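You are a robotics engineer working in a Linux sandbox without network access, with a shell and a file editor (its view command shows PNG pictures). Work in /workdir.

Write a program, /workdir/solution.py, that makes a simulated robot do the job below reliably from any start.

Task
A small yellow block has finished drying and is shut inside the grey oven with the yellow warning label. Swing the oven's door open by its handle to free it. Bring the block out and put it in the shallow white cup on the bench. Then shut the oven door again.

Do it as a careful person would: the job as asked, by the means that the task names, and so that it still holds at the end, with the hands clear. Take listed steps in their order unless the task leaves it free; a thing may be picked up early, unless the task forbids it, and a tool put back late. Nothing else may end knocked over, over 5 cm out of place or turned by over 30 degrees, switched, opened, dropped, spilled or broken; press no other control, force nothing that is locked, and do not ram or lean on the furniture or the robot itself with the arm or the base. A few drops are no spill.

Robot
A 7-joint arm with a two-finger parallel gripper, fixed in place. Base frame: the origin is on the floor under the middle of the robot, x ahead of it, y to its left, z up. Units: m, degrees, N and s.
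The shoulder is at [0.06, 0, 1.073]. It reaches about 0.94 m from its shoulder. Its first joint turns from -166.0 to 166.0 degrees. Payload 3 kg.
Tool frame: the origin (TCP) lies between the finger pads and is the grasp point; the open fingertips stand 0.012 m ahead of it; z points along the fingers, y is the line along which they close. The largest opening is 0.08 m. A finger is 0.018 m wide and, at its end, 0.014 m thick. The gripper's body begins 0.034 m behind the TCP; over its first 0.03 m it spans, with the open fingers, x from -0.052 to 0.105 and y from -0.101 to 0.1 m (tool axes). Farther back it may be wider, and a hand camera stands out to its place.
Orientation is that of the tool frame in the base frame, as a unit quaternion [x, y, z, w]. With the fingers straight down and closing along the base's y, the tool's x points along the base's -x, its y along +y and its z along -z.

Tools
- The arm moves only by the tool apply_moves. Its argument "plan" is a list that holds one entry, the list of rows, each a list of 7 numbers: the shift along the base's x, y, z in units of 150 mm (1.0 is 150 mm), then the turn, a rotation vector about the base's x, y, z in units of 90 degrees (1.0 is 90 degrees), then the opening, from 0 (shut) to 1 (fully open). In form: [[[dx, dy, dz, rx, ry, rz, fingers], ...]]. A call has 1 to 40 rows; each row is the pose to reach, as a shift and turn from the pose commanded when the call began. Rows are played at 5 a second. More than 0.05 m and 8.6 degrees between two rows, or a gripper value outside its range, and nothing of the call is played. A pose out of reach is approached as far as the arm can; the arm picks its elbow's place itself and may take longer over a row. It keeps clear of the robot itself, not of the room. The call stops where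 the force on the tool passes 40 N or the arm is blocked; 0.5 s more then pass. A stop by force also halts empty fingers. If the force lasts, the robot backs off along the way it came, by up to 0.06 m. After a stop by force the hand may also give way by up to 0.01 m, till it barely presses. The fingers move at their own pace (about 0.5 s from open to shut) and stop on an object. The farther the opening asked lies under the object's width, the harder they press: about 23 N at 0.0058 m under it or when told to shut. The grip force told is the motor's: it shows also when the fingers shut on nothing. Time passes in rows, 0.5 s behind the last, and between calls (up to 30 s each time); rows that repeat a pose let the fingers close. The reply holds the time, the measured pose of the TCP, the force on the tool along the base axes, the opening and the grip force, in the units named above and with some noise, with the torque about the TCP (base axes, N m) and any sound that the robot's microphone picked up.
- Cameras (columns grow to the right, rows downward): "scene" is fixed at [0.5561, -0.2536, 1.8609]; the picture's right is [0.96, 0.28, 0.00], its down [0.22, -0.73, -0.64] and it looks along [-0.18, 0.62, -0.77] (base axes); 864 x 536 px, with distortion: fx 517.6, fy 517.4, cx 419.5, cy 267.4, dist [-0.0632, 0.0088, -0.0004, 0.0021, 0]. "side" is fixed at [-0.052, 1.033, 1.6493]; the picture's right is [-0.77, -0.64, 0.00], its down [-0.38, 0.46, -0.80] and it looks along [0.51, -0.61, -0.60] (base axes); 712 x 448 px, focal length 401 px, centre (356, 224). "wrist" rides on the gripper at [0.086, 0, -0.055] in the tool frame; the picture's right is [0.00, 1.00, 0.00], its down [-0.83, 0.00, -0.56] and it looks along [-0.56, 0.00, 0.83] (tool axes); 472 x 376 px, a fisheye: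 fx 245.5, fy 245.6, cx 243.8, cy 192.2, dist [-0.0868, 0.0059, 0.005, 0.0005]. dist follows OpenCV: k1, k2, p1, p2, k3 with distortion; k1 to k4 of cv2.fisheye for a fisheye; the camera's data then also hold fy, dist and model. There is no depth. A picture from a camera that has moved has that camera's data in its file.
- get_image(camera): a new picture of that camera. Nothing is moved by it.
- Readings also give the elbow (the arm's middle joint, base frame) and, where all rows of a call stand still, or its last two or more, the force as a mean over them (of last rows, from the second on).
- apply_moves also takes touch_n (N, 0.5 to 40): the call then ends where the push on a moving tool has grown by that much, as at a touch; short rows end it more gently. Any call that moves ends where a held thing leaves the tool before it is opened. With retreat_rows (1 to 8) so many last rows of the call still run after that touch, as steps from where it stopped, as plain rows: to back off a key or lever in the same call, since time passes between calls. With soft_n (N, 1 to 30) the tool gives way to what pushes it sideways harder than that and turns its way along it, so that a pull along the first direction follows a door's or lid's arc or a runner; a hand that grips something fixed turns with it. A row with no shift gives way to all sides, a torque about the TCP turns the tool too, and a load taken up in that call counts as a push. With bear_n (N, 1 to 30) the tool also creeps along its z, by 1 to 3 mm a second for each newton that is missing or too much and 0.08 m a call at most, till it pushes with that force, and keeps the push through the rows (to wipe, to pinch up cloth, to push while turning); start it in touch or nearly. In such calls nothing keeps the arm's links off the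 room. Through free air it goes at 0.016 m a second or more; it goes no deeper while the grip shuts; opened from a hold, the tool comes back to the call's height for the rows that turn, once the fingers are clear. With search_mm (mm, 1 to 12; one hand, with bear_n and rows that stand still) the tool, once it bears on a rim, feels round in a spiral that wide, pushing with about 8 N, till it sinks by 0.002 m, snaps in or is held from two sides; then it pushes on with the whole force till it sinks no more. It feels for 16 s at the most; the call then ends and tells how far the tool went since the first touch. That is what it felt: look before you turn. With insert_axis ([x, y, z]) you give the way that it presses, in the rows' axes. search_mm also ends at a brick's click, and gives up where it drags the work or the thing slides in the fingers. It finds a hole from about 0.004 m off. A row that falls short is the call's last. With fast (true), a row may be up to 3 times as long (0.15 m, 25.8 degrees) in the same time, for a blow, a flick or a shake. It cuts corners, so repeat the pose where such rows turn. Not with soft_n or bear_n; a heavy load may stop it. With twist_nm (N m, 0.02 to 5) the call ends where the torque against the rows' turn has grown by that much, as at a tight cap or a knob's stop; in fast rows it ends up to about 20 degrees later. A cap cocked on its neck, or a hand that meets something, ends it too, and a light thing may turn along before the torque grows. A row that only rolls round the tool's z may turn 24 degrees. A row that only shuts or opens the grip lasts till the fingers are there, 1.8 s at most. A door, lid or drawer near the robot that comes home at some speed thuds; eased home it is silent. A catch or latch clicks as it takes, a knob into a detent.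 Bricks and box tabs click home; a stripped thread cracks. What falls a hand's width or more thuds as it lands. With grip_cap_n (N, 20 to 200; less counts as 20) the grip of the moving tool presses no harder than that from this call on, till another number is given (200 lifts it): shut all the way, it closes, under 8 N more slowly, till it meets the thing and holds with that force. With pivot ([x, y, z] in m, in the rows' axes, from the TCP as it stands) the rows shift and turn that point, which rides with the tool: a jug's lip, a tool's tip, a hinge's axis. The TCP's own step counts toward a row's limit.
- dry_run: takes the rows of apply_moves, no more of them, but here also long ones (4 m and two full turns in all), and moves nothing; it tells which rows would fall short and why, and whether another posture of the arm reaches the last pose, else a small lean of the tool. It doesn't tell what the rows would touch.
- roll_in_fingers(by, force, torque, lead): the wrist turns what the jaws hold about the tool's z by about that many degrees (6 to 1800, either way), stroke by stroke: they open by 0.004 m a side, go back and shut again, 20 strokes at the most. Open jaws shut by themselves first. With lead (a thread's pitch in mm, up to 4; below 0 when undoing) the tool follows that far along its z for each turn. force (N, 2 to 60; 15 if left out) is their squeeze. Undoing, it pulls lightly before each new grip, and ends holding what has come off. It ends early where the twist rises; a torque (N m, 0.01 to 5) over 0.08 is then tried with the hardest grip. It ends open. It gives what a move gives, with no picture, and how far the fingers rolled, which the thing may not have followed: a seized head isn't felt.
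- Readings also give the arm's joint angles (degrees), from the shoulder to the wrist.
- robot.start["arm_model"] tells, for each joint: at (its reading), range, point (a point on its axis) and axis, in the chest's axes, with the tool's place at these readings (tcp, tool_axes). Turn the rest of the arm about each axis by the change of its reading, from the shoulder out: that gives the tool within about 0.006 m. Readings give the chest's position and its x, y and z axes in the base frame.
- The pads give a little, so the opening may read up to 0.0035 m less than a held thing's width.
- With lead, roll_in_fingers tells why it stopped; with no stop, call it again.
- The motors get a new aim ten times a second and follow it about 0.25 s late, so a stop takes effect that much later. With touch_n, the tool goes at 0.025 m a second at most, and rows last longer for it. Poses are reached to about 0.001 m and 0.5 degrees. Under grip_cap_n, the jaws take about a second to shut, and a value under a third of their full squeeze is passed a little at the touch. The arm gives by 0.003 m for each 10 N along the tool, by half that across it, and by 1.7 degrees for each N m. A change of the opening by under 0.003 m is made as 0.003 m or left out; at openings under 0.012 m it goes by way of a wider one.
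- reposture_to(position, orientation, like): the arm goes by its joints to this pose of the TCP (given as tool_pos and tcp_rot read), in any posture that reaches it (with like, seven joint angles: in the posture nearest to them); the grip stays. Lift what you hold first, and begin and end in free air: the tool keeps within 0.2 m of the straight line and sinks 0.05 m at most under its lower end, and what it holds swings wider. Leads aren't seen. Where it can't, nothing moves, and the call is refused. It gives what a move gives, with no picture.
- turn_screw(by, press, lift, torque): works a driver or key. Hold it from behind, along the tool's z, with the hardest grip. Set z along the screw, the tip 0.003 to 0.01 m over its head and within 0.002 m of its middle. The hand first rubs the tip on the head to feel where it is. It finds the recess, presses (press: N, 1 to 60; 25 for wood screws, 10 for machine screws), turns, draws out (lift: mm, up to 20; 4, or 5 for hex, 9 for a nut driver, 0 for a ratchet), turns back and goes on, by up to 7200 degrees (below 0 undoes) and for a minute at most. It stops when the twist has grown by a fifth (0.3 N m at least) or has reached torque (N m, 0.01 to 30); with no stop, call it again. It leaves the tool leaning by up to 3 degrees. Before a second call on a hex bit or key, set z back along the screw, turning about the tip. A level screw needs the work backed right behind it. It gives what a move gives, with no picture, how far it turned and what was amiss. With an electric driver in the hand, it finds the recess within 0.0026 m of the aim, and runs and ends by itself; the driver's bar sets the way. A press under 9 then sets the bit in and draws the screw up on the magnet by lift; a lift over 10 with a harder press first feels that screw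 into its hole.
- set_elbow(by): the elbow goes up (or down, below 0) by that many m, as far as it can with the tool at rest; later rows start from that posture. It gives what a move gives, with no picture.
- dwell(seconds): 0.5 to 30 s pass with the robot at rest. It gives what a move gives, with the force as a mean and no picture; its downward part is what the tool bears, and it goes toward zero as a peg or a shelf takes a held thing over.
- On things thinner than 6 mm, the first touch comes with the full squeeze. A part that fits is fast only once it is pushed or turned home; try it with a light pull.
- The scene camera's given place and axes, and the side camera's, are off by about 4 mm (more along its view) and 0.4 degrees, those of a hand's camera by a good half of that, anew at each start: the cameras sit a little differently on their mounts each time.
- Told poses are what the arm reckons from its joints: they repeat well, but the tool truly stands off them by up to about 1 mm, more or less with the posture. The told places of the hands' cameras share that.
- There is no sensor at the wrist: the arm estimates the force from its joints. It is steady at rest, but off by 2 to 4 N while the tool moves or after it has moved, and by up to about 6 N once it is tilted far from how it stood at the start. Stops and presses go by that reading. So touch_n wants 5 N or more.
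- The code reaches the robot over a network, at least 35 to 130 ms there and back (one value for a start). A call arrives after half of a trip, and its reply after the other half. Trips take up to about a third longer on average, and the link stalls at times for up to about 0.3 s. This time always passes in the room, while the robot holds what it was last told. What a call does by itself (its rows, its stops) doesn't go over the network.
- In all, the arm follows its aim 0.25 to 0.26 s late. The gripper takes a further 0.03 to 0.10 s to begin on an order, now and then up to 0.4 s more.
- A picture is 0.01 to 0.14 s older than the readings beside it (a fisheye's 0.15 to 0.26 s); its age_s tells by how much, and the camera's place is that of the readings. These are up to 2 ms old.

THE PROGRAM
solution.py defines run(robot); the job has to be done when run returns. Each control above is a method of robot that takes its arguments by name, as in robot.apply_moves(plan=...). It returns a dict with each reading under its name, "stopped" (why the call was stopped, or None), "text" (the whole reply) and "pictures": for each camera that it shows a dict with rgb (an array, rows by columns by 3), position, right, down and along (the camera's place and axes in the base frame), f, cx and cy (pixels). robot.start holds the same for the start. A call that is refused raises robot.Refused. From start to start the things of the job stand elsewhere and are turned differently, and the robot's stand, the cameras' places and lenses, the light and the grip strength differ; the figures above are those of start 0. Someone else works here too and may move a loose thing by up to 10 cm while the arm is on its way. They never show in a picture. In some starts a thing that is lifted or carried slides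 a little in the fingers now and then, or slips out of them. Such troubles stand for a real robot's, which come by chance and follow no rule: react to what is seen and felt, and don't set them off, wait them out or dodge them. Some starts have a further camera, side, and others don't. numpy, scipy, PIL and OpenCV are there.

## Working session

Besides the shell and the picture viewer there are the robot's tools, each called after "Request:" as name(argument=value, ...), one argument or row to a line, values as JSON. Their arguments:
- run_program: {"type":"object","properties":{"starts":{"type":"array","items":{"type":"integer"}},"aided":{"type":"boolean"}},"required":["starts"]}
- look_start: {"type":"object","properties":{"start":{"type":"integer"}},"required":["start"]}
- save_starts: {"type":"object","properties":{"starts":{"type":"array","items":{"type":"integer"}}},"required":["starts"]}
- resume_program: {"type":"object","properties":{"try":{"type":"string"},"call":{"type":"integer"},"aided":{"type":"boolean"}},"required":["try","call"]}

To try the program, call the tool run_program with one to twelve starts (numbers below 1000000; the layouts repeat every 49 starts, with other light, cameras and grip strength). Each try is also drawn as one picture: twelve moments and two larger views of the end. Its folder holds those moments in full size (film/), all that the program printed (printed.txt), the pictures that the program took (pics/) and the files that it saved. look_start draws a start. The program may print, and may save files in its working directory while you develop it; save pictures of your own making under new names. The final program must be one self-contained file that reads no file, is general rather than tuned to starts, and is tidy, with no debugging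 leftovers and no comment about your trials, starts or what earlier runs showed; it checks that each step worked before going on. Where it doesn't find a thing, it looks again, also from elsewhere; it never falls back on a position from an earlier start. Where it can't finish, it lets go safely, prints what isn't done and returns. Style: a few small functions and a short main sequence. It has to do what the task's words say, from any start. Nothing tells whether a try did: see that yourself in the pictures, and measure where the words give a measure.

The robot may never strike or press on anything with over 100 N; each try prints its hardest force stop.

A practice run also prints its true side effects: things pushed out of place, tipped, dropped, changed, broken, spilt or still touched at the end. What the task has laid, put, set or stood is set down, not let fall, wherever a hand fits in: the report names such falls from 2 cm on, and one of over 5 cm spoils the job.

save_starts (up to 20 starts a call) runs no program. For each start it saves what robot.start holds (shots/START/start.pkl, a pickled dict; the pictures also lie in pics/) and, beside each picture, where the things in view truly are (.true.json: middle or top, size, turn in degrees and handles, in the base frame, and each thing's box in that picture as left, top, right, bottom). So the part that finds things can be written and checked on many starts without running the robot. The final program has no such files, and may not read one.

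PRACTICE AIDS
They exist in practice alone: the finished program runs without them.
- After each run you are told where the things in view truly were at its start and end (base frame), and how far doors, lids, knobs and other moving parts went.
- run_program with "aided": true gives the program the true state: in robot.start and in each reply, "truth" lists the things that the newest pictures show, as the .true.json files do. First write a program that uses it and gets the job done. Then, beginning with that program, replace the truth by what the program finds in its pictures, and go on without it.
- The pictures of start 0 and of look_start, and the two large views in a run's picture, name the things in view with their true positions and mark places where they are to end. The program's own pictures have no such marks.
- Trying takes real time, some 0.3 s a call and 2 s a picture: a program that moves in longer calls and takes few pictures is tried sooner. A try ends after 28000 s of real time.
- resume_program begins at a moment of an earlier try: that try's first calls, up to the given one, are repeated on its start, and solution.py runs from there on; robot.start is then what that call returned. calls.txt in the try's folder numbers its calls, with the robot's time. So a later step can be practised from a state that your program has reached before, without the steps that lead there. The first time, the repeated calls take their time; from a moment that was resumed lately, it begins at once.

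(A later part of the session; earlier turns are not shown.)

View /workdir/pics/c48.png

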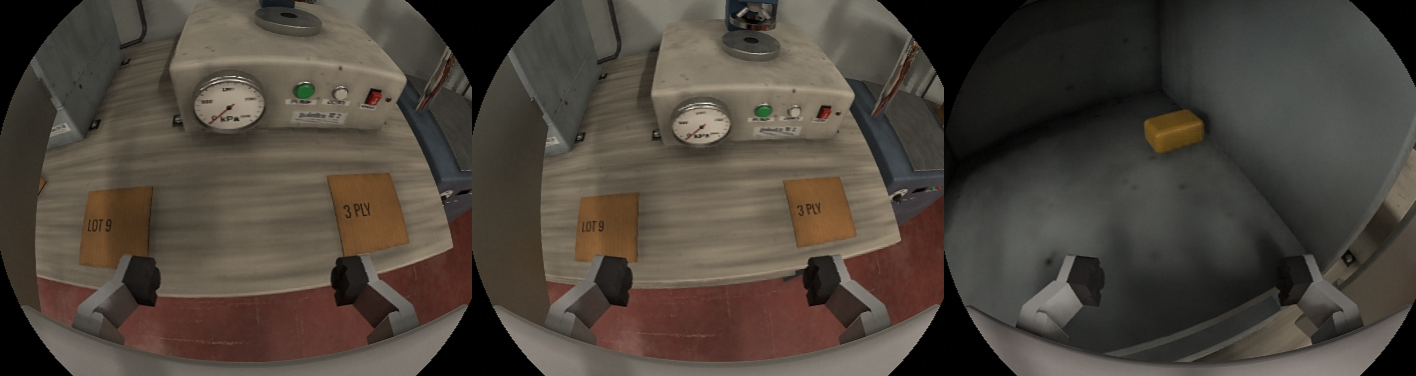

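```bash
cd /workdir && mkdir -p dev/src_042 && cp src/*.py dev/src_042/ && wc -l src/*.py && cat src/a_model.py src/b_plan.py
```

```text
  302 src/a_model.py
  237 src/b_plan.py
  242 src/c_see.py
  129 src/d_arm.py
  374 src/e_job.py
 1284 total
"""Open the drying oven, put its yellow block into the white cup and shut the oven again.

The oven is found by its yellow label. Everything else is reckoned in the oven's frame: the origin
lies on the floor under the door's hinge, x points into the oven, y toward the handle and z up.
Each move is first tried on a model of the arm and the bench, and each step is checked afterwards.
Units are m, degrees and N.
"""
import itertools
from collections import namedtuple

import cv2
import numpy as np
from scipy.optimize import least_squares
from scipy.spatial.transform import Rotation

# ---------------------------------------------------------------- sizes of the things

BENCH_Z, SHELF_Z, OVEN_FLOOR_Z, BENCH_EDGE_X = 0.80, 1.02, 0.93, -0.276
LABEL_MIDDLE, LABEL_HALF = np.array([0.0, 0.159, 1.150]), np.array([0.0, 0.055, 0.025])
RED_PARTS = np.array([[0.016, 0.212, 0.865], [0.010, 0.361, 0.865]])  # display and switch
HANDLE_X, HANDLE_Y, HANDLE_WIDTH = -0.036, 0.380, 0.012
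CUP_RADIUS, CUP_RIM_Z, CUP_FLOOR_Z = 0.0485, 0.845, 0.804
BLOCK_SIZES = [(0.050, 0.035, 0.025), (0.050, 0.025, 0.035), (0.035, 0.025, 0.050)]  # as it may lie
BLOCK_BEVEL = 0.0035
CARD_SIDE, CARD_THICKNESS = 0.13, 0.004  # the cardboard samples that lie on the bench

# Obstacles: lowest corner, highest corner and the radius by which the box is grown.
BENCH = [
    ((BENCH_EDGE_X, -3, 0), (3, 3, BENCH_Z), 0),        # bench
    ((-3, -3, 0), (3, 3, 0.62), 0),                     # all that is much lower
    ((0.016, 0.002, 0.8), (0.41, 0.028, 1.231), 0),     # oven: hinge wall
    ((0.016, 0.396, 0.8), (0.41, 0.422, 1.231), 0),     # handle wall
    ((0.016, 0.002, 1.206), (0.41, 0.422, 1.231), 0),   # roof
    ((0.016, 0.002, 0.8), (0.41, 0.422, OVEN_FLOOR_Z), 0),
    ((0.023, 0.002, 1.0), (0.41, 0.422, SHELF_Z), 0),
    ((0.008, 0.35, 0.85), (0.016, 0.372, 0.88), 0.008),  # power switch
    ((-0.115, 0.65, 0.8), (0.22, 0.85, 0.88), 0.005),   # balance and its glass case
    ((-0.02, 0.645, 0.8), (0.22, 0.855, 1.12), 0.005),
    ((-0.04, -0.7, 0.8), (0.5, -0.21, 1.35), 0),        # tester
    ((-0.08, 1.2, 0.8), (0.5, 2.0, 1.25), 0),           # parcel scale
    ((0.18, -3, 1.231), (3, 3, 3), 0),                  # chimney and wall shelf
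    ((-3, -3, 0), (-1.35, 3, 3), 0),                    # far side of the aisle
]
DOOR = [
    ((0.001, 0.0, 0.915), (0.015, 0.422, 1.231), 0),
    ((HANDLE_X, HANDLE_Y, 1.08), (0, HANDLE_Y, 1.20), HANDLE_WIDTH / 2),
]
# The robot's stand, its mast and the mast's head, reckoned from the shoulder.
STAND = ([((0, 0, -0.6), (0, 0, -0.56), 0.25), ((-0.22, 0.16, -0.4), (-0.22, 0.16, 0.42), 0.035)]
         + [((-0.195, y, 0.467), (-0.195, y, 0.467), 0.068) for y in (0.11, 0.16, 0.21)])

# ---------------------------------------------------------------- the arm's model

# For each joint: offset along x, offset along z, twist, and sign and zero of its reading.
JOINTS = [(0, 0, 0, 1, 0), (0, 0, -90, 1, 0), (0, 0.316, 90, 1, 0), (0.0825, 0, 90, -1, 0),
          (-0.0825, 0.384, -90, 1, 0), (0, 0, 90, -1, 180), (0.088, 0, 90, 1, 45)]
JOINT_SIGNS = np.array([joint[3] for joint in JOINTS])
JOINT_RANGE = np.array([(-164, 164), (-99, 99), (-164, 164), (28, 172), (-164, 164), (-33, 160),
                        (-209, 119)], float).T
SHOULDER = (0.06, 0, 0)  # from the chest
WRIST_TO_TCP, FULL_OPENING, TOOL = 0.207, 0.08, 7
CAMERA_PLACE, CAMERA_PITCH = np.array([0.086, 0, -0.055]), 34.0
FINGERS_DOWN = np.diag([-1.0, 1.0, -1.0])

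# Balls that cover the robot: x, y, z and radius in mm, in the frame of their link.
LINK_BALLS = {
    0: [(0, 0, -160, 62), (0, 0, -95, 60), (0, -30, -30, 60), (0, -75, 0, 57)],
    1: [(0, 0, 30, 60), (0, 0, 75, 57), (0, -60, 40, 57), (0, -120, 10, 58), (0, -170, 0, 58)],
    2: [(0, 0, -100, 60), (20, 10, -55, 57), (55, 40, -25, 55), (82, 60, 0, 53)],
    3: [(0, 0, 0, 55), (0, 0, 60, 53), (-40, 35, 35, 55), (-75, 70, 5, 57), (-82, 110, 0, 57)],
    4: [(0, 0, -230, 57), (0, 30, -190, 52), (0, 65, -150, 38), (0, 80, -110, 36),
        (0, 88, -65, 38), (0, 85, -5, 50), (0, 40, 0, 50)],
    5: [(0, 0, 0, 50), (45, 0, 0, 47), (88, 45, 0, 48), (88, 5, 0, 48)],
}
HAND_BALLS = (
    [(0, 0, z, 46) for z in (-180, -155, -132)] + [(x, -68, -130, 24) for x in (-15, 15)]
    + [(0, 75, -118, 14), (0, 0, -105, 33), (60, 0, -83, 12)] + [(90, y, -66, 19) for y in (-9, 9)]
    + [(0, y, z, 25) for y in (-77, -46, -15, 15, 46, 77) for z in (-88, -60)]
    + [(x, y, -43, 9) for x in (-10, 10) for y in (-93, -70, -48, -24, 0, 24, 48, 70, 93)]
    + [(x, y, z, 9) for x in (-11, 11) for y in (-94, 93) for z in (-58, -72, -86, -100)]
    + [(-48, y, -51, 5) for y in (-12, 12)] + [(-36, 0, -66, 19)])
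FINGER_BALLS = [(x, y, z, 3) for x in (-7, 7)  # y counts from the pad's face
                for y, z in ((3, 10), (12, 10), (12, -3), (17.5, -14), (20.5, -19), (23.5, -25))]


Balls = namedtuple("Balls", "link place radius side room")
Block = namedtuple("Block", "middle yaw size floor")
Held = namedtuple("Held", "grip corners size")  # the pose that took the block; its corners in the tool
FORBIDDEN = 100.0  # the least cost of what cannot be done


def cover(load=()):
    """The robot's balls and the points of a held load, each with the room that it wants."""
    rows = [(link, *ball, 0, 10) for link, balls in LINK_BALLS.items() for ball in balls]
    rows += [(TOOL, *ball, 0, 5) for ball in HAND_BALLS]
    rows += [(TOOL, x, side * y, z, r, side, 2) for side in (-1, 1) for x, y, z, r in FINGER_BALLS]
    rows += [(TOOL, *(1000 * point), 0, 0, 2) for point in load]
    link, x, y, z, radius, side, room = np.array(rows).T
    return Balls(link.astype(int), np.c_[x, y, z] / 1000, radius / 1000, side, room / 1000)


# A path is an array of poses with these columns; DOOR_ANGLE and GAP say how the door and the
# fingers stand at that pose.
X, Y, Z, YAW, TILT, ROLL, DOOR_ANGLE, GAP = range(8)


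class Trouble(Exception):
    """A step has not worked."""


def turn(axis, degrees):
    """Rotation matrices about X, Y or Z."""
    angle = np.radians(degrees)
    i, j = (axis + 1) % 3, (axis + 2) % 3
    matrix = np.zeros(np.shape(angle) + (3, 3))
    matrix[..., axis, axis] = 1
    matrix[..., i, i] = matrix[..., j, j] = np.cos(angle)
    matrix[..., j, i], matrix[..., i, j] = np.sin(angle), -np.sin(angle)
    return matrix


def turned(matrix, vector):
    return (matrix @ np.asarray(vector, float)[..., None])[..., 0]


def columns(*values):
    return np.stack(np.broadcast_arrays(*values), -1).astype(float)


def pose_at(place, yaw, tilt, roll, door, gap):
    return columns(*np.moveaxis(place, -1, 0), yaw, tilt, roll, door, gap)


def tool_axes(pose):
    """The fingers point down, roll about themselves, tilt toward +x and turn about the vertical."""
    return (turn(Z, pose[..., YAW]) @ turn(Y, -pose[..., TILT]) @ FINGERS_DOWN
            @ turn(Z, pose[..., ROLL]))


def shifted(pose, shift):
    moved = pose.copy()
    moved[..., :3] += shift
    return moved


def backed_off(pose, distance):
    return shifted(pose, -distance * tool_axes(pose)[..., Z])


def through(corners, steps):
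    """Straight legs through the corners, each with its number of steps."""
    legs = [corners[0][..., None, :]]
    for start, end, count in zip(corners, corners[1:], steps):
        share = np.arange(1, count + 1)[:, None] / count
        legs.append(start[..., None, :] + share * (end - start)[..., None, :])
    return np.concatenate(legs, -2)


def box_distance(points, low, high, radius):
    """Distance of points (x, y and z first) from a grown box, below zero inside it."""
    over = [np.maximum(np.float32(a) - p, p - np.float32(b)) for p, a, b in zip(points, low, high)]
    outside = np.sqrt(sum(np.maximum(o, 0) ** 2 for o in over))
    return outside + np.minimum(np.maximum(np.maximum(over[0], over[1]), over[2]), 0) - radius


def bench_room(points):
    """How far points on the bench lie from its edge and from all that is fixed to it."""
    x, y = points[..., X], points[..., Y]
    return np.min([x - BENCH_EDGE_X] + [box_distance((x, y, BENCH_Z + 0.03 + 0 * x), *box)
                                        for box in BENCH[2:]], axis=0)


class Model:
    """Where the robot, the door, the cup and the block stand in the oven's frame."""

    def __init__(self, shoulder):
        self.shoulder = shoulder
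        self.oven = np.zeros(3)  # x and y of the hinge, and the oven's yaw, in the base frame
        self.bench_boxes, self.door_boxes = [], []
        self.door = 0.0
        self.cup = self.block = None
        self.balls = cover()

    def loaded(self):
        return (self.balls.radius == 0).any()

    def from_base(self, point):
        return (point - np.r_[self.oven[:2], 0]) @ turn(Z, self.oven[2])

    def to_base(self, pose):
        """Place and axes of the tool in the base frame."""
        heading = turn(Z, self.oven[2])
        return turned(heading, pose[..., :3]) + np.r_[self.oven[:2], 0], heading @ tool_axes(pose)

    def frames(self, joints):
        """Origins and axes of the seven links and of the tool."""
        place, axes = self.from_base(self.shoulder), turn(Z, -self.oven[2])
        places, all_axes = [], []
        for angle, (a, d, twist, sign, zero) in zip(np.moveaxis(joints, -1, 0), JOINTS):
            axes = axes @ turn(X, twist) @ turn(Z, 0 * angle)
            place = place + a * axes[..., X] + d * axes[..., Z]
            axes = axes @ turn(Z, sign * angle + zero)
            places.append(place)
            all_axes.append(axes)
        places.append(place + WRIST_TO_TCP * axes[..., Z])
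        all_axes.append(axes @ turn(Z, 135))
        return np.stack(places, -2), np.stack(all_axes, -3)

    def reach(self, joints, pose, rounds):
        """Move the joints to the pose by the least motion, as the arm's own control does."""
        goal = tool_axes(pose)
        for _ in range(rounds):
            places, axes = self.frames(joints)
            hinges = axes[:, :TOOL, :, Z] * JOINT_SIGNS[:, None]
            effect = np.concatenate(
                [np.cross(hinges, places[:, TOOL:] - places[:, :TOOL]), 0.3 * hinges], -1)
            error = np.c_[pose[:, :3] - places[:, TOOL],
                          0.15 * np.cross(axes[:, TOOL], goal, axis=1).sum(-1)]
            damped = effect.swapaxes(1, 2) @ effect + 1e-5 * np.eye(6)
            step = np.degrees(effect @ np.linalg.solve(damped, error[..., None]))[..., 0]
            step /= np.maximum(1, np.abs(step).max(1, keepdims=True) / 30)
            joints = np.clip(joints + step, *JOINT_RANGE)
        return joints

    def follow(self, joints, paths):
        """The joints at each pose of each path."""
        track = [joints]
        for pose in paths.swapaxes(0, 1)[1:]:
            track.append(self.reach(track[-1], pose, 3))
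        return np.stack(track, 1)

    def ball_places(self, track, gap):
        places, axes = self.frames(track)
        points = np.empty((3,) + track.shape[:-1] + self.balls.link.shape, np.float32)
        for link in set(self.balls.link):
            part = self.balls.link == link
            spots = axes[..., link, :, :] @ self.balls.place[part].T + places[..., link, :, None]
            if link == TOOL:
                spots += axes[..., TOOL, :, Y, None] * (np.asarray(gap)[..., None, None] / 2
                                                        * self.balls.side[part])
            points[..., part] = np.moveaxis(spots, -2, 0)
        return points

    def room(self, points, door):
        """The distance of points (x, y and z first) from the door and from all that is fixed."""
        x, y, z = points
        stand = [(self.from_base(self.shoulder + low), self.from_base(self.shoulder + high), radius)
                 for low, high, radius in STAND]
        angle = np.radians(door, dtype=np.float32)[..., None]
        on_door = (x * np.cos(angle) + y * np.sin(angle), y * np.cos(angle) - x * np.sin(angle), z)
        free = np.ones_like(x)
        for where, boxes in ((points, self.bench_boxes + stand), (on_door, self.door_boxes)):
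            for box in boxes:
                np.minimum(free, box_distance(where, *box), out=free)
        return free

    def clearance(self, points, door):
        """The free room round each ball, with the balls at these points."""
        x, y, z = points
        free = self.room(points, door)
        if self.cup is not None:
            off_wall = np.hypot(x - self.cup[X], y - self.cup[Y]) - CUP_RADIUS
            free = np.minimum(free, np.hypot(off_wall, np.maximum(z - CUP_RIM_Z, 0)) - 0.004)
        if self.block is not None:
            body = (self.balls.side == 0) & (self.balls.radius > 0)
            local = np.moveaxis(points[..., body], 0, -1) - self.block.middle
            local = np.moveaxis(local @ turn(Z, self.block.yaw), -1, 0)
            free[..., body] = np.minimum(
                free[..., body], box_distance(local, -self.block.size / 2, self.block.size / 2, 0))
        far = (self.balls.link >= 5) & (self.balls.side == 0)
        for ball in np.flatnonzero(self.balls.link <= 2):
            apart = np.sqrt(((points[..., far] - points[..., ball, None]) ** 2).sum(0))
            free[..., far] = np.minimum(free[..., far], apart - self.balls.radius[ball] - 0.02)
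        return free - self.balls.radius

    def risk(self, track, door, gap):
        """A cost for each track, which is FORBIDDEN or more if the track cannot be driven."""
        free = self.clearance(self.ball_places(track, gap), door)
        room = free.min(-2) / self.balls.room - 0.5
        to_stops = np.minimum(track - JOINT_RANGE[0], JOINT_RANGE[1] - track).min(-2) / 6 - 1
        margins = np.concatenate([room, to_stops], -1)
        fault = np.maximum(-margins, 0).max(-1)
        near = np.exp(-np.maximum(margins, 0))
        cramped_start = (np.clip(0.03 - free[:, 0].min(-1), 0, 0.03) / 0.01) ** 2
        return near.max(-1) + 0.3 * near.sum(-1) + cramped_start + (fault > 0) * (FORBIDDEN + 10 * fault)

    def path_cost(self, joints, paths):
        track = self.follow(joints, paths)
        places, axes = self.frames(track)
        miss = (np.abs(places[..., TOOL, :] - paths[..., :3]).max((1, 2))
                + 0.1 * np.abs(axes[..., TOOL, :, :] - tool_axes(paths)).max((1, 2, 3)))
        jerks = np.abs(np.diff(track, axis=1, prepend=track[:, :1])).max(2)
        cost = ((jerks / 25) ** 4).sum(1) + (miss > 0.002) * (10 * FORBIDDEN + 1000 * miss)
        reached = miss <= 0.002
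        cost[reached] += self.risk(track[reached], paths[reached, :, DOOR_ANGLE],
                                   paths[reached, :, GAP])
        return cost

    def can_follow(self, joints, path):
        return self.path_cost(self.reach(joints[None], path[:1], 4), path[None])[0] < FORBIDDEN


# ---------------------------------------------------------------- planning

CUP_TILT = 18  # a grip with this tilt gets into near and far cups alike
RANDOM = np.random.default_rng(0)
USUAL_POSTURES = np.array([(-60, -60, -70, 50, -150, -10, -190), (60, 50, 70, 150, 150, 130, 100)])

# A task has free numbers within bounds; draw(numbers) gives paths and what is disliked about them.
Task = namedtuple("Task", "name bounds draw")
Plan = namedtuple("Plan", "path joints numbers cost")

# A card is pinched near a corner: so far from its rear and its lower edge, and turned up by skew.
Pinch = namedtuple("Pinch", "depth inset skew")
PINCHES = [Pinch(0.022, 0.022, 4), Pinch(0.013, 0.016, 9), Pinch(0.005, 0.011, 12)]
CARD_DROOP = 4  # the card is taken with so much less skew, which the shelf then makes up


def evolve(judge, people, spread, rounds, brood=160):
    """Breed rows toward the least cost; judge(rows) gives the rows, put right, and their costs."""
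    people, costs = judge(people)
    for share in np.geomspace(0.25, 0.02, rounds):
        best = np.argsort(costs)[:max(4, int(100 * share))]
        parents = people[RANDOM.choice(best, brood)]
        changed = RANDOM.random(parents.shape) < 0.6
        young, young_costs = judge(parents + share * spread * changed * RANDOM.normal(size=parents.shape))
        people, costs = np.r_[people[best], young], np.r_[costs[best], young_costs]
    return people[costs.argmin()], costs.min()


def plan(model, task, joints, rounds=16, tries=3, shunned=()):
    """The best path for a task and the posture to begin it in, or None if there is none."""
    low, high = np.array(task.bounds, float).T

    def judge(rows):
        numbers = np.clip(rows[:, 7:], low, high)
        paths, dislike = task.draw(*numbers.T)
        starts = model.reach(rows[:, :7], paths[:, 0], 12)
        detour = np.linalg.norm(starts - joints, axis=1) / 400
        leaning_back = (np.minimum(starts[:, 1] + 35, 0) / 30) ** 2
        dislike = dislike + sum(20 * (np.abs(starts - posture).max(1) < 25) for posture in shunned)
        return np.c_[starts, numbers], model.path_cost(starts, paths) + dislike + detour + leaning_back

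    for _ in range(tries):
        numbers = RANDOM.uniform(low, high, (1200, len(low)))
        postures = RANDOM.uniform(*USUAL_POSTURES, (len(numbers), 7))
        reach_out = model.to_base(task.draw(*numbers.T)[0][:, 0])[0] - model.shoulder
        postures[:, 0] += np.degrees(np.arctan2(reach_out[:, Y], reach_out[:, X]))
        postures[::4] = joints
        best, cost = evolve(judge, np.c_[postures, numbers], np.r_[[120] * 7, high - low], rounds)
        if cost < FORBIDDEN:
            return Plan(task.draw(*best[7:, None])[0][0], best[:7], best[7:], cost)
    return None


def plan_transfer(model, start, end, gap):
    """Postures that lead from one posture to another, clear of everything."""
    end_points = model.ball_places(np.array([start, end]), gap)
    end_room = model.clearance(end_points, model.door)

    def judge(rows, count=12):
        rows = np.clip(rows, *np.tile(JOINT_RANGE, 2))
        ends = [np.broadcast_to(q, rows[:, :7].shape) for q in (start, end)]
        track = through([ends[0], rows[:, :7], rows[:, 7:], ends[1]], [count] * 3)
        points = model.ball_places(track, gap)
        room = model.clearance(points, model.door)
        from_ends = np.linalg.norm(points[..., None, :] - end_points[:, None, None], axis=0)
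        wanted = np.minimum((end_room - 0.003 + 0.12 * from_ends).min(2), 0.02)
        fault = np.maximum(wanted - room, 0).max((1, 2))
        near = np.exp((0.02 - np.maximum(room, 0).min(2)) / 0.015).mean(1)
        length = np.sqrt(36 * (np.diff(track, axis=1) ** 2).sum((1, 2))) / 200
        tip = points[..., -1]
        stride = np.linalg.norm(np.diff(tip, axis=2), axis=0).max(1)
        x, _, z = points[..., -8:].mean(3)  # a load is kept over the bench, and the block low down
        fall = np.maximum(BENCH_EDGE_X + 0.12 - x, 0) / 0.03 + (model.block is None) * (z - BENCH_Z) / 0.07
        cost = 3 * near + length + (stride / 0.06) ** 4 + model.loaded() * fall.mean(1)
        return rows, cost + (fault > (0.005 if count > 12 else 0)) * FORBIDDEN * (1 + 10 * fault)

    straight = np.r_[(2 * start + end) / 3, (start + 2 * end) / 3]
    for spread in (25, 45, 70, 25, 45, 70, 90):
        rows = straight + RANDOM.normal(size=(400, 14)) * RANDOM.uniform(0, spread, (400, 1))
        rows[0] = straight
        best, cost = evolve(judge, rows, np.full(14, 3 * spread), 10, brood=100)
        if max(cost, judge(best[None], count=240)[1][0]) < FORBIDDEN:
            return [start, best[:7], best[7:], end]
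    raise Trouble("there is no clear way for the arm")


def look_task(model, target, distances, headings, slopes):
    """Aim the wrist camera at a target, from within ranges of distance, heading and downward slope."""
    def draw(flip, distance, heading, slope, pitch, aside):
        sight = turned(turn(Z, heading) @ turn(Y, slope), [1, 0, 0])
        upright = flip > 0
        pose = pose_at(target - distance[:, None] * sight, heading + aside,
                       90 - slope + np.where(upright, pitch, -pitch), 180 * upright, model.door, FULL_OPENING)
        pose = shifted(pose, -turned(tool_axes(pose), CAMERA_PLACE))
        dislike = (2 * (distance - distances[0]) / np.ptp(distances) + (aside / 40) ** 2
                   + ((pitch - CAMERA_PITCH) / 50) ** 2
                   + sum(((v - np.mean(r)) / np.ptp(r)) ** 2 for v, r in ((heading, headings), (slope, slopes))))
        line = target - np.linspace(0.05, distance, 16).T[..., None] * sight[:, None]
        hidden = np.maximum(0.02 - model.room(np.moveaxis(line, -1, 0), model.door).min(1), 0)
        return pose[:, None], dislike + (hidden > 0) * (FORBIDDEN + 1000 * hidden)
    pitches = (8, 16) if model.loaded() else (8, 40)
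    return Task("a place to look from", [(-1, 1), distances, headings, slopes, pitches, (-20, 20)], draw)


def door_task(start, ends):
    """Take the handle with the door at start, swing it to an angle within ends, and back off."""
    def draw(end, height, *attitude):
        share = np.linspace(0, 1, 17)
        blend = np.array([(1 - share) ** 2, 2 * share * (1 - share), share ** 2])
        tilt, askew = np.array(attitude[:3]).T @ blend, np.array(attitude[3:]).T @ blend
        angle = start + (end - start)[:, None] * share
        bar = turned(turn(Z, angle), columns(HANDLE_X, HANDLE_Y, height[:, None]))
        arc = pose_at(bar, angle + askew, tilt, 0, angle, 0.04)
        paths = np.concatenate([backed_off(arc[:, :1], 0.07), backed_off(arc[:, :1], 0.03), arc,
                                backed_off(arc[:, -1:], 0.03), backed_off(arc[:, -1:], 0.07)], 1)
        twisting = np.ptp(tilt, axis=1) ** 2 + np.ptp(askew, axis=1) ** 2
        return paths, (max(ends) - end) / 25 + twisting / 60 ** 2 + ((askew / 45) ** 2).mean(1)
    return Task("swing the door", [ends, (1.11, 1.178)] + [(15, 80)] * 3 + [(-55, 55)] * 3, draw)


def pick_task(model, block):
    """Come from outside, stand ready, straddle the block, lift it a little and go out again."""
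    def draw(side, askew, tilt, roll, rise, swerve, height):
        side = np.round(side)
        yaw = block.yaw + 90 * side + askew
        grip = pose_at(block.middle + columns(0, 0, block.size[Z] / 2 - height), yaw, tilt, 180 * np.round(roll),
                       model.door, np.minimum(block_width(block, yaw) + 0.034, FULL_OPENING))
        outside = shifted(grip, turned(turn(Z, yaw) @ turn(Y, rise), [-0.055, 0, 0]))
        away = shifted(outside, turned(turn(Z, yaw + swerve) @ turn(Y, rise), [-0.055, 0, 0]))
        paths = through([away, outside, grip, shifted(grip, [0, 0, 0.01]), outside, away], [2, 2, 1, 2, 2])
        unfit = (tilt / 40) ** 2 if block.floor == SHELF_Z else ((tilt - CUP_TILT) / 8) ** 2 + 2 * np.round(roll)
        return paths, (1.5 * (side % 2) + (askew / 10) ** 2 + unfit + (90 - rise) / 90
                       + (swerve / 60) ** 2 + ((height - 0.004) / 0.004) ** 2)
    bounds = [(-2.5, 2.5), (-20, 20), (0, 60), (-0.49, 1.49), (8, 90), (-50, 50), (0.002, 0.012)]
    return Task("take the block", bounds, draw)


def block_width(block, yaw):
    """The block's width between fingers that are turned to about that yaw."""
    return np.where(np.round((yaw - block.yaw) / 90) % 2, block.size[X], block.size[Y])


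def put_task(model, held, places, floor):
    """Lower the held block to a floor, or as near to it as can be, within ranges of x and y."""
    def draw(x, y, yaw, lean, short):
        pose = pose_at(np.zeros(3), yaw, held.grip[TILT] + lean, held.grip[ROLL], model.door, held.grip[GAP])
        points = held.corners @ tool_axes(pose).swapaxes(1, 2)
        spot = columns(x, y, floor + 0.002 + short)
        pose = shifted(pose, spot - np.c_[points.mean(1)[:, :2], points[..., Z].min(1)])
        dislike = (lean / 8) ** 2 + short / 0.004
        if floor == BENCH_Z:
            room = np.minimum(bench_room(spot), np.hypot(*(spot - model.cup).T[:2]) - CUP_RADIUS)
            dislike = dislike + (np.maximum(0.14 - room, 0) / 0.04) ** 2
        return through([shifted(pose, [0, 0, 0.1]), pose], [5]), dislike
    return Task("set the block down", [*places, (-180, 180), (-15, 25), (0, 0.025)], draw)


def fingertip(pose):
    """From the TCP to the lowest point of the fingertips; of a level edge, to its middle."""
    axes = tool_axes(pose)
    sides = np.sign(np.round(-axes[..., Z, :2], 9))
    return turned(axes, columns(0.009 * sides[..., X], (pose[..., GAP] / 2 + 0.014) * sides[..., Y], 0.012))


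def held_card(pinch, ahead, up):
    """A point of the pinched card in the tool's frame."""
    return turned(turn(Y, pinch.skew), columns(up - pinch.inset, 0, ahead - pinch.depth))


def card_outline(pinch):
    """Points round the pinched card, without its lowest 5 mm, which are meant to touch."""
    return [held_card(pinch, ahead, max(up, 0.005))
            for ahead, up in itertools.product(np.linspace(0, CARD_SIDE, 5), repeat=2)
            if {ahead, up} & {0, CARD_SIDE}]


def stroke_task(model, block, tip, tilts, gaps, droop):
    """Bring a tip over the block, lower it onto the block and draw it toward the oven's mouth.

    A tip that may droop first dips, so that the shelf sets it right, and passes high over the block.
    """
    way = np.array([0.065, np.clip(block.middle[Y], 0.17, 0.25), block.middle[Z]]) - block.middle
    way[X] = min(way[X], 0)
    dip = block.size[Z] + 0.007 if droop else 0

    def draw(yaw, tilt, roll, gap, along, across, share, early, lift):
        roll = 180 + roll + np.copysign(5, roll)  # a corner takes the block along; a level edge slips
        pose = pose_at(np.zeros(3), yaw, tilt, roll, model.door, gap)
        pitched = pose_at(np.zeros(3), yaw, tilt + np.degrees(lift / 0.17), roll, model.door, gap)
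        offset = turned(turn(Z, block.yaw), columns(along, across, 0) * block.size + [0, 0, block.size[Z] / 2])
        press = shifted(pose, block.middle + offset - tip(pose))
        high = shifted(pitched, block.middle + offset - tip(pitched) + columns(0, 0, 0.006 + lift))
        end = shifted(press, share[:, None] * way)
        over_press, over_end = shifted(press, [0, 0, 0.006]), shifted(end, [0, 0, 0.006])
        outside = shifted(over_end, columns(-0.03 - over_end[:, X] - tip(pose)[:, X], 0, dip / 3))
        before = np.minimum(early / max(np.linalg.norm(way), 0.06), 1)[:, None] * way
        corners = [outside, over_end, shifted(over_press, before), shifted(over_press, before - [0, 0, dip]),
                   shifted(high, before), high, over_press, press, end]
        dislike = (3 * (1 - share) + (np.minimum(offset[:, X] - 0.003, 0) / 0.009) ** 2
                   + (along / 0.35) ** 2 + (across / 0.3) ** 2 + 5 * early + ((droop - lift) / 0.01) ** 2)
        return through(corners, [3, 3, 1, 2, 3, 1, 1, 5]), dislike
    bounds = [(-45, 45), tilts, (-25, 25), gaps, (-0.38, 0.38), (-0.3, 0.3), (0.3, 1), (0.06, 0.2), (0, droop)]
    return Task("draw the block forward", bounds, draw)


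def rake_task(model, block, pinch):
    """A stroke with the far, lower corner of a card."""
    def tip(pose):
        return turned(tool_axes(pose), held_card(pinch, CARD_SIDE, 0))
    return stroke_task(model, block, tip, (55, 86 - pinch.skew), (CARD_THICKNESS,) * 2, 0.02)


def slide_task(model, card, goal):
    """Feel for the top of a card, go behind it and push it along x with the fingertips."""
    forward = np.sign(goal - card[X])
    behind = card[X] - forward * (placed(CARD, [0, 0, card[2]])[:, X].max() + 0.015)
    ahead = goal - forward * CARD_SIDE / 2
    spots = columns([card[X]] * 3 + [behind] * 2 + [ahead] * 2, card[Y],
                    BENCH_Z + CARD_THICKNESS + np.array([0.07, 0.004, 0.01, 0.01, 0, 0, 0.07]))

    def draw(tilt, roll):
        pose = pose_at(np.zeros(3), 90 + 90 * forward, tilt, 180 * np.round(roll), model.door, 0.06)
        return np.stack([shifted(pose, spot - fingertip(pose)) for spot in spots], 1), (tilt / 30) ** 2
    return Task("slide the card", [(3, 25), (-0.49, 1.49)], draw)


def pinch_task(model, card, pinch):
    """Pinch a card that stands out over the bench's edge, with the hand level, and lift it."""
    def draw(side):
        side = np.where(side > 0, 1, -1)
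        pose = pose_at(np.zeros(3), card[2] - side * pinch.skew, 90, 90 * side, model.door, 0.03)
        middle = np.r_[card[:2], BENCH_Z + CARD_THICKNESS / 2]
        pose = shifted(pose, middle - turned(tool_axes(pose), held_card(pinch, CARD_SIDE / 2, CARD_SIDE / 2)))
        return through([backed_off(pose, 0.06), pose, shifted(pose, [0, 0, 0.06])], [2, 1]), 0.0 * side
    return Task("take the card", [(-1, 1)], draw)
```

```bash
cd /workdir && cat src/c_see.py src/d_arm.py
```

```text
# ---------------------------------------------------------------- seeing

LABEL_COLOUR, CARD_COLOUR = (34, 65, 0.52), (20, 42, 0.44)  # least and most hue, least saturation
BLOCK_COLOUR, PURE_BLOCK_COLOUR = (28, 60, 0.50), (33, 60, 0.65)  # the second leaves cardboard out
BENCH_COLOUR = np.array([1.11, 1.0, 0.82])
COMPASS = turn(Z, np.arange(0, 360, 15))[:, :2, X].T
SIGNS = np.array(list(itertools.product((-1, 1), repeat=3)))
LABEL = LABEL_MIDDLE + SIGNS[:4] * LABEL_HALF
CARD = SIGNS[::2] * [CARD_SIDE / 2, CARD_SIDE / 2, 0] + [0, 0, BENCH_Z + CARD_THICKNESS]


def unit(vectors):
    return vectors / np.linalg.norm(vectors, axis=-1, keepdims=True)


def placed(points, frame):
    """Points of a frame, given by its x, y and yaw, in the frame in which that one stands."""
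    return points @ turn(Z, frame[2]).T + np.r_[frame[:2], 0]


class View:
    """A picture, with its camera's place and axes reckoned in the given frame."""

    def __init__(self, picture, frame, tint=1.0):
        heading = turn(Z, frame[2])
        self.rgb = np.asarray(picture["rgb"], np.float32) * np.float32(tint)
        self.eye = (picture["position"] - np.r_[frame[:2], 0]) @ heading
        self.axes = np.array([picture["right"], picture["down"], picture["along"]]) @ heading
        self.focal = np.array([picture["f"], picture.get("fy", picture["f"])])
        self.centre = np.array([picture["cx"], picture["cy"]])
        self.fisheye = picture.get("model") == "fisheye"
        self.lens = np.array(picture.get("dist", np.zeros(5)), float)

    def bent(self, flat):
        """What the lens makes of the points of a pinhole picture."""
        k, (x, y) = self.lens, np.moveaxis(flat, -1, 0)
        square = x * x + y * y + 1e-12
        if self.fisheye:
            angle = np.arctan(np.sqrt(square))
            return flat * (angle * np.polyval([*k[::-1], 1], angle ** 2) / np.sqrt(square))[..., None]
        return (flat * np.polyval([k[4], k[1], k[0], 1], square)[..., None] + columns(
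            2 * k[2] * x * y + k[3] * (square + 2 * x * x), k[2] * (square + 2 * y * y) + 2 * k[3] * x * y))

    def sample(self, image, points):
        """The image's values at a grid of points, and zero where they are out of sight."""
        local = (points - self.eye) @ self.axes.T
        pixels = self.bent(local[..., :2] / np.maximum(local[..., 2:], 1e-6)) * self.focal + self.centre
        pixels[unit(local)[..., 2] < 0.5] = -9
        return cv2.remap(image, pixels.astype(np.float32), None, cv2.INTER_LINEAR)

    def rays(self, pixels):
        bent = (pixels - self.centre) / self.focal
        flat = bent
        for _ in range(40):
            flat = flat + bent - self.bent(flat)
        return unit(np.c_[flat, np.ones(len(flat))] @ self.axes)

    def patches(self, colour):
        """The patches of a colour."""
        fine = cv2.resize(cv2.GaussianBlur(self.rgb, (0, 0), 0.7), None, fx=3, fy=3)
        hue, saturation, value = cv2.split(cv2.cvtColor(fine, cv2.COLOR_RGB2HSV))
        mask = (hue > colour[0]) & (hue < colour[1]) & (saturation > colour[2]) & (value > 8)
        mask = cv2.morphologyEx(mask.astype(np.uint8), cv2.MORPH_OPEN, np.ones((5, 5)))
        outlines = cv2.findContours(mask, cv2.RETR_EXTERNAL, cv2.CHAIN_APPROX_NONE)[0]
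        return [Patch(self, self.rays((outline[::2, 0] - 1) / 3)) for outline in outlines
                if cv2.contourArea(outline) > 400]


class Patch:
    """A patch of colour, known by the rays to its outline."""

    def __init__(self, view, rays):
        self.view, self.sight = view, unit(rays.mean(0))
        self.across = np.linalg.svd(self.sight[None])[2][1:]
        self.outline = self.flat(rays)
        self.extent = (self.outline @ COMPASS).max(0)
        self.radius = self.extent.max()
        self.tolerance = 0.7 + 0.04 * self.radius  # in pixels

    def flat(self, offsets):
        """Pixels in a picture that is taken straight toward the patch."""
        return self.view.focal[0] * offsets @ self.across.T / np.maximum(offsets @ self.sight, 1e-3)[:, None]

    def place(self, height):
        """Where the patch lies, if it lies at that height."""
        return self.view.eye + self.sight * max((height - self.view.eye[Z]) / self.sight[Z], 0)

    def overhang(self, corners):
        """By how many pixels a body with these corners stands out over the patch on each side."""
        return (self.flat(corners - self.view.eye) @ COMPASS).max(0) - self.extent

    def misfit(self, corners):
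        """By how many pixels each point of the outline lies outside a body with these corners."""
        seen = self.flat(corners - self.view.eye)
        hull = seen[cv2.convexHull(seen.astype(np.float32), returnPoints=False)[:, 0]]
        outward = unit(np.roll(hull, -1, 0) - hull) @ [[0, -1], [1, 0]]
        return (self.outline @ outward.T - (hull * outward).sum(1)).max(1)


def fit(patches, corners, frame):
    """The x, y and yaw near frame at which a body best fills the patches, and the misfit left."""
    def misfits(numbers):
        body, halo = placed(corners, numbers), numbers[3]
        return np.concatenate([np.r_[patch.misfit(body) - halo, patch.overhang(body) + halo] for patch in patches]
                              + [[halo - 1] * 4])
    found = least_squares(misfits, [*frame, 1], x_scale=[0.001, 0.001, 1, 1], loss="soft_l1", f_scale=0.5, max_nfev=25)
    return found.x[:3], np.abs(found.fun).mean() / np.mean([patch.tolerance for patch in patches])


def match(patch, corners, yaws):
    """Fit a body to a patch, beginning with the best of these yaws. A good misfit is below 1."""
    middle = corners.mean(0)
    frames = [np.r_[(patch.place(middle[Z]) - turn(Z, yaw) @ middle)[:2], yaw] for yaw in yaws]
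    errors = [np.abs(patch.overhang(placed(corners, frame))).mean() for frame in frames]
    if min(errors) > 5 * patch.tolerance:
        return frames[0], np.inf
    return fit([patch], corners, frames[np.argmin(errors)])


def block_at(place, yaw, size, floor):
    return Block(np.r_[place[:2], floor + size[Z] / 2], yaw, np.array(size), floor)


def block_corners(size, floor):
    """The corners of the block, with its rounded edges taken as bevels."""
    halves = np.array(size) / 2 - BLOCK_BEVEL * (1 - np.eye(3))
    return (SIGNS[:, None] * halves).reshape(-1, 3) + [0, 0, floor + size[Z] / 2]


def bench_tint(view, spot):
    """The gains that would give the bench near a spot its own colour in this picture."""
    strip = columns(*np.meshgrid(np.linspace(-0.25, -0.05, 20), spot[Y] + np.linspace(-0.2, 0.2, 40)), BENCH_Z)
    colours = view.sample(view.rgb, strip).reshape(-1, 3)
    colours = colours[colours[:, 1] > 30]
    return BENCH_COLOUR / np.median(colours / colours[:, 1:2], axis=0) if len(colours) > 50 else 1.0


def spot_oven(views):
    """The oven's frame, from a yellow label that has the red display and switch below it."""
    around = columns(0, *np.mgrid[-0.02:0.021:0.005, -0.02:0.021:0.005]).reshape(-1, 3)
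    found = []
    for view in views:
        redness = (view.rgb[..., 0] - view.rgb[..., 1:].max(2)) / (view.rgb[..., 0] + 10)
        for patch in view.patches(LABEL_COLOUR):
            x, y, _ = patch.place(LABEL_MIDDLE[Z])
            if 0.3 < np.hypot(x, y) < 1.4:
                frame, misfit = match(patch, LABEL, np.degrees(np.arctan2(y, x)) + np.arange(-60, 61, 10))
                red = view.sample(redness, placed(RED_PARTS[:, None] + around, frame)).max(1)
                if misfit < 0.6 and red.min() > 0.5:
                    found.append((misfit - red.min(), frame))
    return min(found, key=lambda find: find[0])[1] if found else None


def spot_door(view):
    """The door's angle and the patch of its label, or None."""
    angles = np.arange(-6, 115, 0.2)
    found = []
    for patch in view.patches(LABEL_COLOUR):
        errors = [np.abs(patch.overhang(placed(LABEL, [0, 0, angle]))).mean() for angle in angles]
        if min(errors) < 0.5 * patch.radius and patch.radius > 20:
            found.append((min(errors), angles[np.argmin(errors)], patch))
    return min(found, key=lambda find: find[0])[1:] if found else None


def roundness(view, grid, pitch):
    """For each point of a level grid, how well the picture's edges round it follow the cup's rim."""
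    shade = view.sample(np.log(view.rgb.mean(2) + 10), grid)
    seen = cv2.erode((shade > 3).astype(np.uint8), np.ones((5, 5)))
    shade = cv2.GaussianBlur(shade, (0, 0), 0.002 / pitch)
    slope = (cv2.Sobel(shade, -1, 1, 0) + 1j * cv2.Sobel(shade, -1, 0, 1)) * seen / (8 * pitch)
    edges = slope ** 2 / (np.abs(slope) ** 2 + 15 ** 2)
    span = pitch * np.arange(-int(0.056 / pitch), int(0.056 / pitch) + 1)
    offset = span + 1j * span[:, None]
    band = np.exp(-((np.abs(offset) - CUP_RADIUS) / 0.002) ** 2)
    ring = band / band.sum() * np.exp(2j * np.angle(offset))
    return sum(cv2.filter2D(part(edges).astype(np.float32), -1, part(ring), borderType=cv2.BORDER_CONSTANT)
               for part in (np.real, np.imag))


def spot_cup(view, middle, reach):
    """The middle of the cup's rim, if it is seen on the bench within reach of a place."""
    pitch, least = (0.001, 0.46) if reach < 0.2 else (0.002, 0.58)
    span = np.arange(-reach - 0.06, reach + 0.06, pitch)
    grid = columns(*np.meshgrid(middle[X] + span[np.abs(span) < 0.4], middle[Y] + span), CUP_RIM_Z)
    score = roundness(view, grid, pitch) * (bench_room(grid) > 0.025)
    return grid.reshape(-1, 3)[score.argmax()] if score.max() > least else None


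def yellow_in_cup(view, cup):
    """The area of bright yellow that is seen inside the cup."""
    x, y = np.mgrid[-0.05:0.05:0.001, -0.05:0.05:0.001]
    colours = view.sample(view.rgb, cup + columns(x, y, -0.015))
    hue, saturation, value = cv2.split(cv2.cvtColor(colours, cv2.COLOR_RGB2HSV))
    yellow = (hue > BLOCK_COLOUR[0]) & (hue < BLOCK_COLOUR[1]) & (saturation > BLOCK_COLOUR[2])
    return 1e-6 * np.sum(yellow & (value > 0.3 * value.max()) & (np.hypot(x, y) < CUP_RADIUS - 0.007))


def floor_under(patch, cup):
    """The height of the shelf or the bench, if a patch lies on one of them."""
    x, y, _ = patch.place(SHELF_Z + 0.0125)
    if 0.01 < x < 0.42 and 0.02 < y < 0.41 and patch.view.eye[X] < x:
        return SHELF_Z
    place = patch.place(BENCH_Z + 0.0125)
    return BENCH_Z if bench_room(place) > -0.01 and CUP_RADIUS < np.hypot(*(place - cup)[:2]) < 1 else None


def block_fits(patches, cup, near):
    """The blocks that would fill the patches, each with a doubt that grows with its distance from a place."""
    for patch in patches:
        floor = floor_under(patch, cup)
        for rank, size in enumerate(BLOCK_SIZES if floor else []):
            frame, misfit = match(patch, block_corners(size, floor), range(0, 180, 10))
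            if misfit < (2.5 if floor == SHELF_Z else 1):  # the oven's shade frays the outline
                doubt = (misfit + 0.2) * (1.6 if rank else 1) + 3 * np.hypot(*(frame[:2] - near[:2]))
                yield doubt, block_at(frame, frame[2], size, floor)


def spot_block(view, cup, near):
    """The block, in the cup, on the shelf or on the bench, or None."""
    if 0.0007 < yellow_in_cup(view, cup) < 0.003:
        return block_at(cup, 0.0, BLOCK_SIZES[0], CUP_FLOOR_Z)
    found = (list(block_fits(view.patches(BLOCK_COLOUR), cup, near))
             or list(block_fits(view.patches(PURE_BLOCK_COLOUR), cup, near)))
    return min(found, key=lambda find: find[0])[1] if found else None


def shows_block(view, block):
    """Whether a view shows the block within a centimetre of where it is thought to lie."""
    corners = placed(block_corners(block.size, block.floor), [*block.middle[:2], block.yaw])
    centimetre = 0.01 * view.focal[0] / np.linalg.norm(block.middle - view.eye)
    return any(np.abs(patch.overhang(corners)).max() < centimetre
               for colour in (BLOCK_COLOUR, PURE_BLOCK_COLOUR) for patch in view.patches(colour))


def spot_card(view, near):
    """The x, y and yaw of the cardboard sample nearest to a place."""
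    found = [match(patch, CARD, range(-45, 45, 10)) for patch in view.patches(CARD_COLOUR)]
    cards = [np.r_[x, y, (yaw + 45) % 90 - 45] for (x, y, yaw), misfit in found
             if misfit < 1 and np.hypot(x - near[X], y - near[Y]) < 0.15]
    return min(cards, key=lambda card: np.hypot(*(card[:2] - near[:2])), default=None)


# ---------------------------------------------------------------- moving

class Arm:
    """The robot, driven by poses in the oven's frame."""

    def __init__(self, robot):
        self.robot = robot
        self.model = Model(np.add(robot.start["chest position"], SHOULDER))
        self.cameras = list(robot.start["pictures"])
        self.tint = 1.0
        self.gap, self.held = FULL_OPENING, None
        self.borrowed = None  # where a card belongs, for as long as it is not there
        self.note(robot.start)

    def note(self, reply):
        self.joints = np.array(reply["joint angles"], float)
        self.width, self.stopped = reply["gripper_width"], reply.get("stopped")
        self.force = reply["ft_force"] @ turn(Z, self.model.oven[2])
        self.aim = np.array(reply["tool_pos"]), Rotation.from_quat(reply["tcp_rot"])
        self.place = self.model.from_base(self.aim[0])

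    def play(self, aims, bearing=False, **options):
        """Play one row for each aim. A hand that bears on something stands off its aim a little."""
        place, axes = self.aim
        rows = [[*(p - place) / 0.15, *(a * axes.inv()).as_rotvec(degrees=True) / 90,
                 self.gap / FULL_OPENING] for p, a in aims]
        self.note(self.robot.apply_moves(plan=[np.array(rows).tolist()], **options))
        if bearing and not self.stopped:
            self.aim = aims[-1]

    def steer(self, places, all_axes, stride, **options):
        """Go through places and axes of the base frame in straight legs; tell whether it ended there."""
        aims = [self.aim]
        for place, axes in zip(places, all_axes):
            last_place, last_axes = aims[-1]
            swing = (Rotation.from_matrix(axes) * last_axes.inv()).as_rotvec()
            count = int(max(np.linalg.norm(place - last_place) / stride, np.linalg.norm(swing) / 0.1)) + 1
            aims += [(last_place + share * (place - last_place), Rotation.from_rotvec(share * swing) * last_axes)
                     for share in np.arange(1, count + 1) / count]
        for first in range(1, len(aims), 40):
            self.play(aims[first:first + 40], **options)
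            if self.stopped:
                return False
        return True

    def go(self, path, stride=0.02, **options):
        if not self.steer(*self.model.to_base(np.atleast_2d(path)), stride, **options):
            raise Trouble(f"the arm was stopped on its way: {self.stopped}")

    def nudge(self, shift, stride=0.01, **options):
        place, axes = self.aim
        return self.steer([place + turn(Z, self.model.oven[2]) @ shift], [axes.as_matrix()], stride, **options)

    def feel(self, shift, force=6):
        """Move gently by a shift till something is touched; tell whether it was."""
        return not self.nudge(shift, 0.002, touch_n=force)

    def back_off(self, distance):
        self.nudge(-distance * self.aim[1].as_matrix()[:, Z] @ turn(Z, self.model.oven[2]))

    def set_gap(self, gap, **options):
        self.gap = gap
        self.play([self.aim] * 3, **options)

    def hold(self, held):
        self.held, self.model.block, self.model.balls = held, None, cover(held.corners)

    def loaded(self):
        return self.held is not None and self.width > 0.015

    def release(self, gap):
        if gap != self.gap:
            self.set_gap(gap)
        self.held, self.model.balls = None, cover()

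    def step_to(self, posture):
        """Go to a posture close by: by the joints or, if that is refused, in a straight line."""
        places, axes = self.model.frames(posture)
        place, axes = placed(places[TOOL], self.model.oven), turn(Z, self.model.oven[2]) @ axes[TOOL]
        try:
            self.note(self.robot.reposture_to(position=place.tolist(), like=posture.tolist(),
                                              orientation=Rotation.from_matrix(axes).as_quat().tolist()))
        except self.robot.Refused:
            self.steer([place], [axes], 0.025)
        if self.stopped:
            raise Trouble(f"the arm was stopped on its way: {self.stopped}")

    def transfer(self, joints):
        """Go to a posture through free air, in short steps; plan anew if the elbow strays."""
        for leeway in (15, 15, 20, np.inf):
            corners = plan_transfer(self.model, self.joints, joints, max(self.gap, self.width))
            steps = [int(np.abs(b - a).max() / 35) + 1 for a, b in zip(corners, corners[1:])]
            for posture in through(corners, steps)[1:-1]:
                self.step_to(posture)
                if np.abs(self.joints - posture).max() > leeway:
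                    break
            else:
                break
        self.step_to(joints)

    def begin(self, task, best=None):
        """Bring the arm to the beginning of a task's path, and return that path."""
        missed = []
        for _ in range(3):
            best = best or plan(self.model, task, self.joints, shunned=missed)
            if best is None:
                raise Trouble(f"there is no clear way to {task.name}")
            if self.gap > 0 and best.path[0, GAP] != self.gap:
                self.set_gap(best.path[0, GAP])
            self.transfer(best.joints)
            if self.model.can_follow(self.joints, best.path):
                return best.path
            missed.append(best.joints)
            best = None
        raise Trouble(f"the arm does not take a posture to {task.name}")

    def view(self, camera="wrist"):
        picture = self.robot.get_image(camera=camera)["pictures"][camera]
        return View(picture, self.model.oven, self.tint if camera == "wrist" else 1.0)

    def look(self, target, distances, headings, slopes):
        """A view of a target from the wrist, if there is a place to take it from."""
        task = look_task(self.model, np.asarray(target), distances, headings, slopes)
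        best = plan(self.model, task, self.joints, rounds=10, tries=2)
        if best:
            self.begin(task, best)
        return self.view()
```

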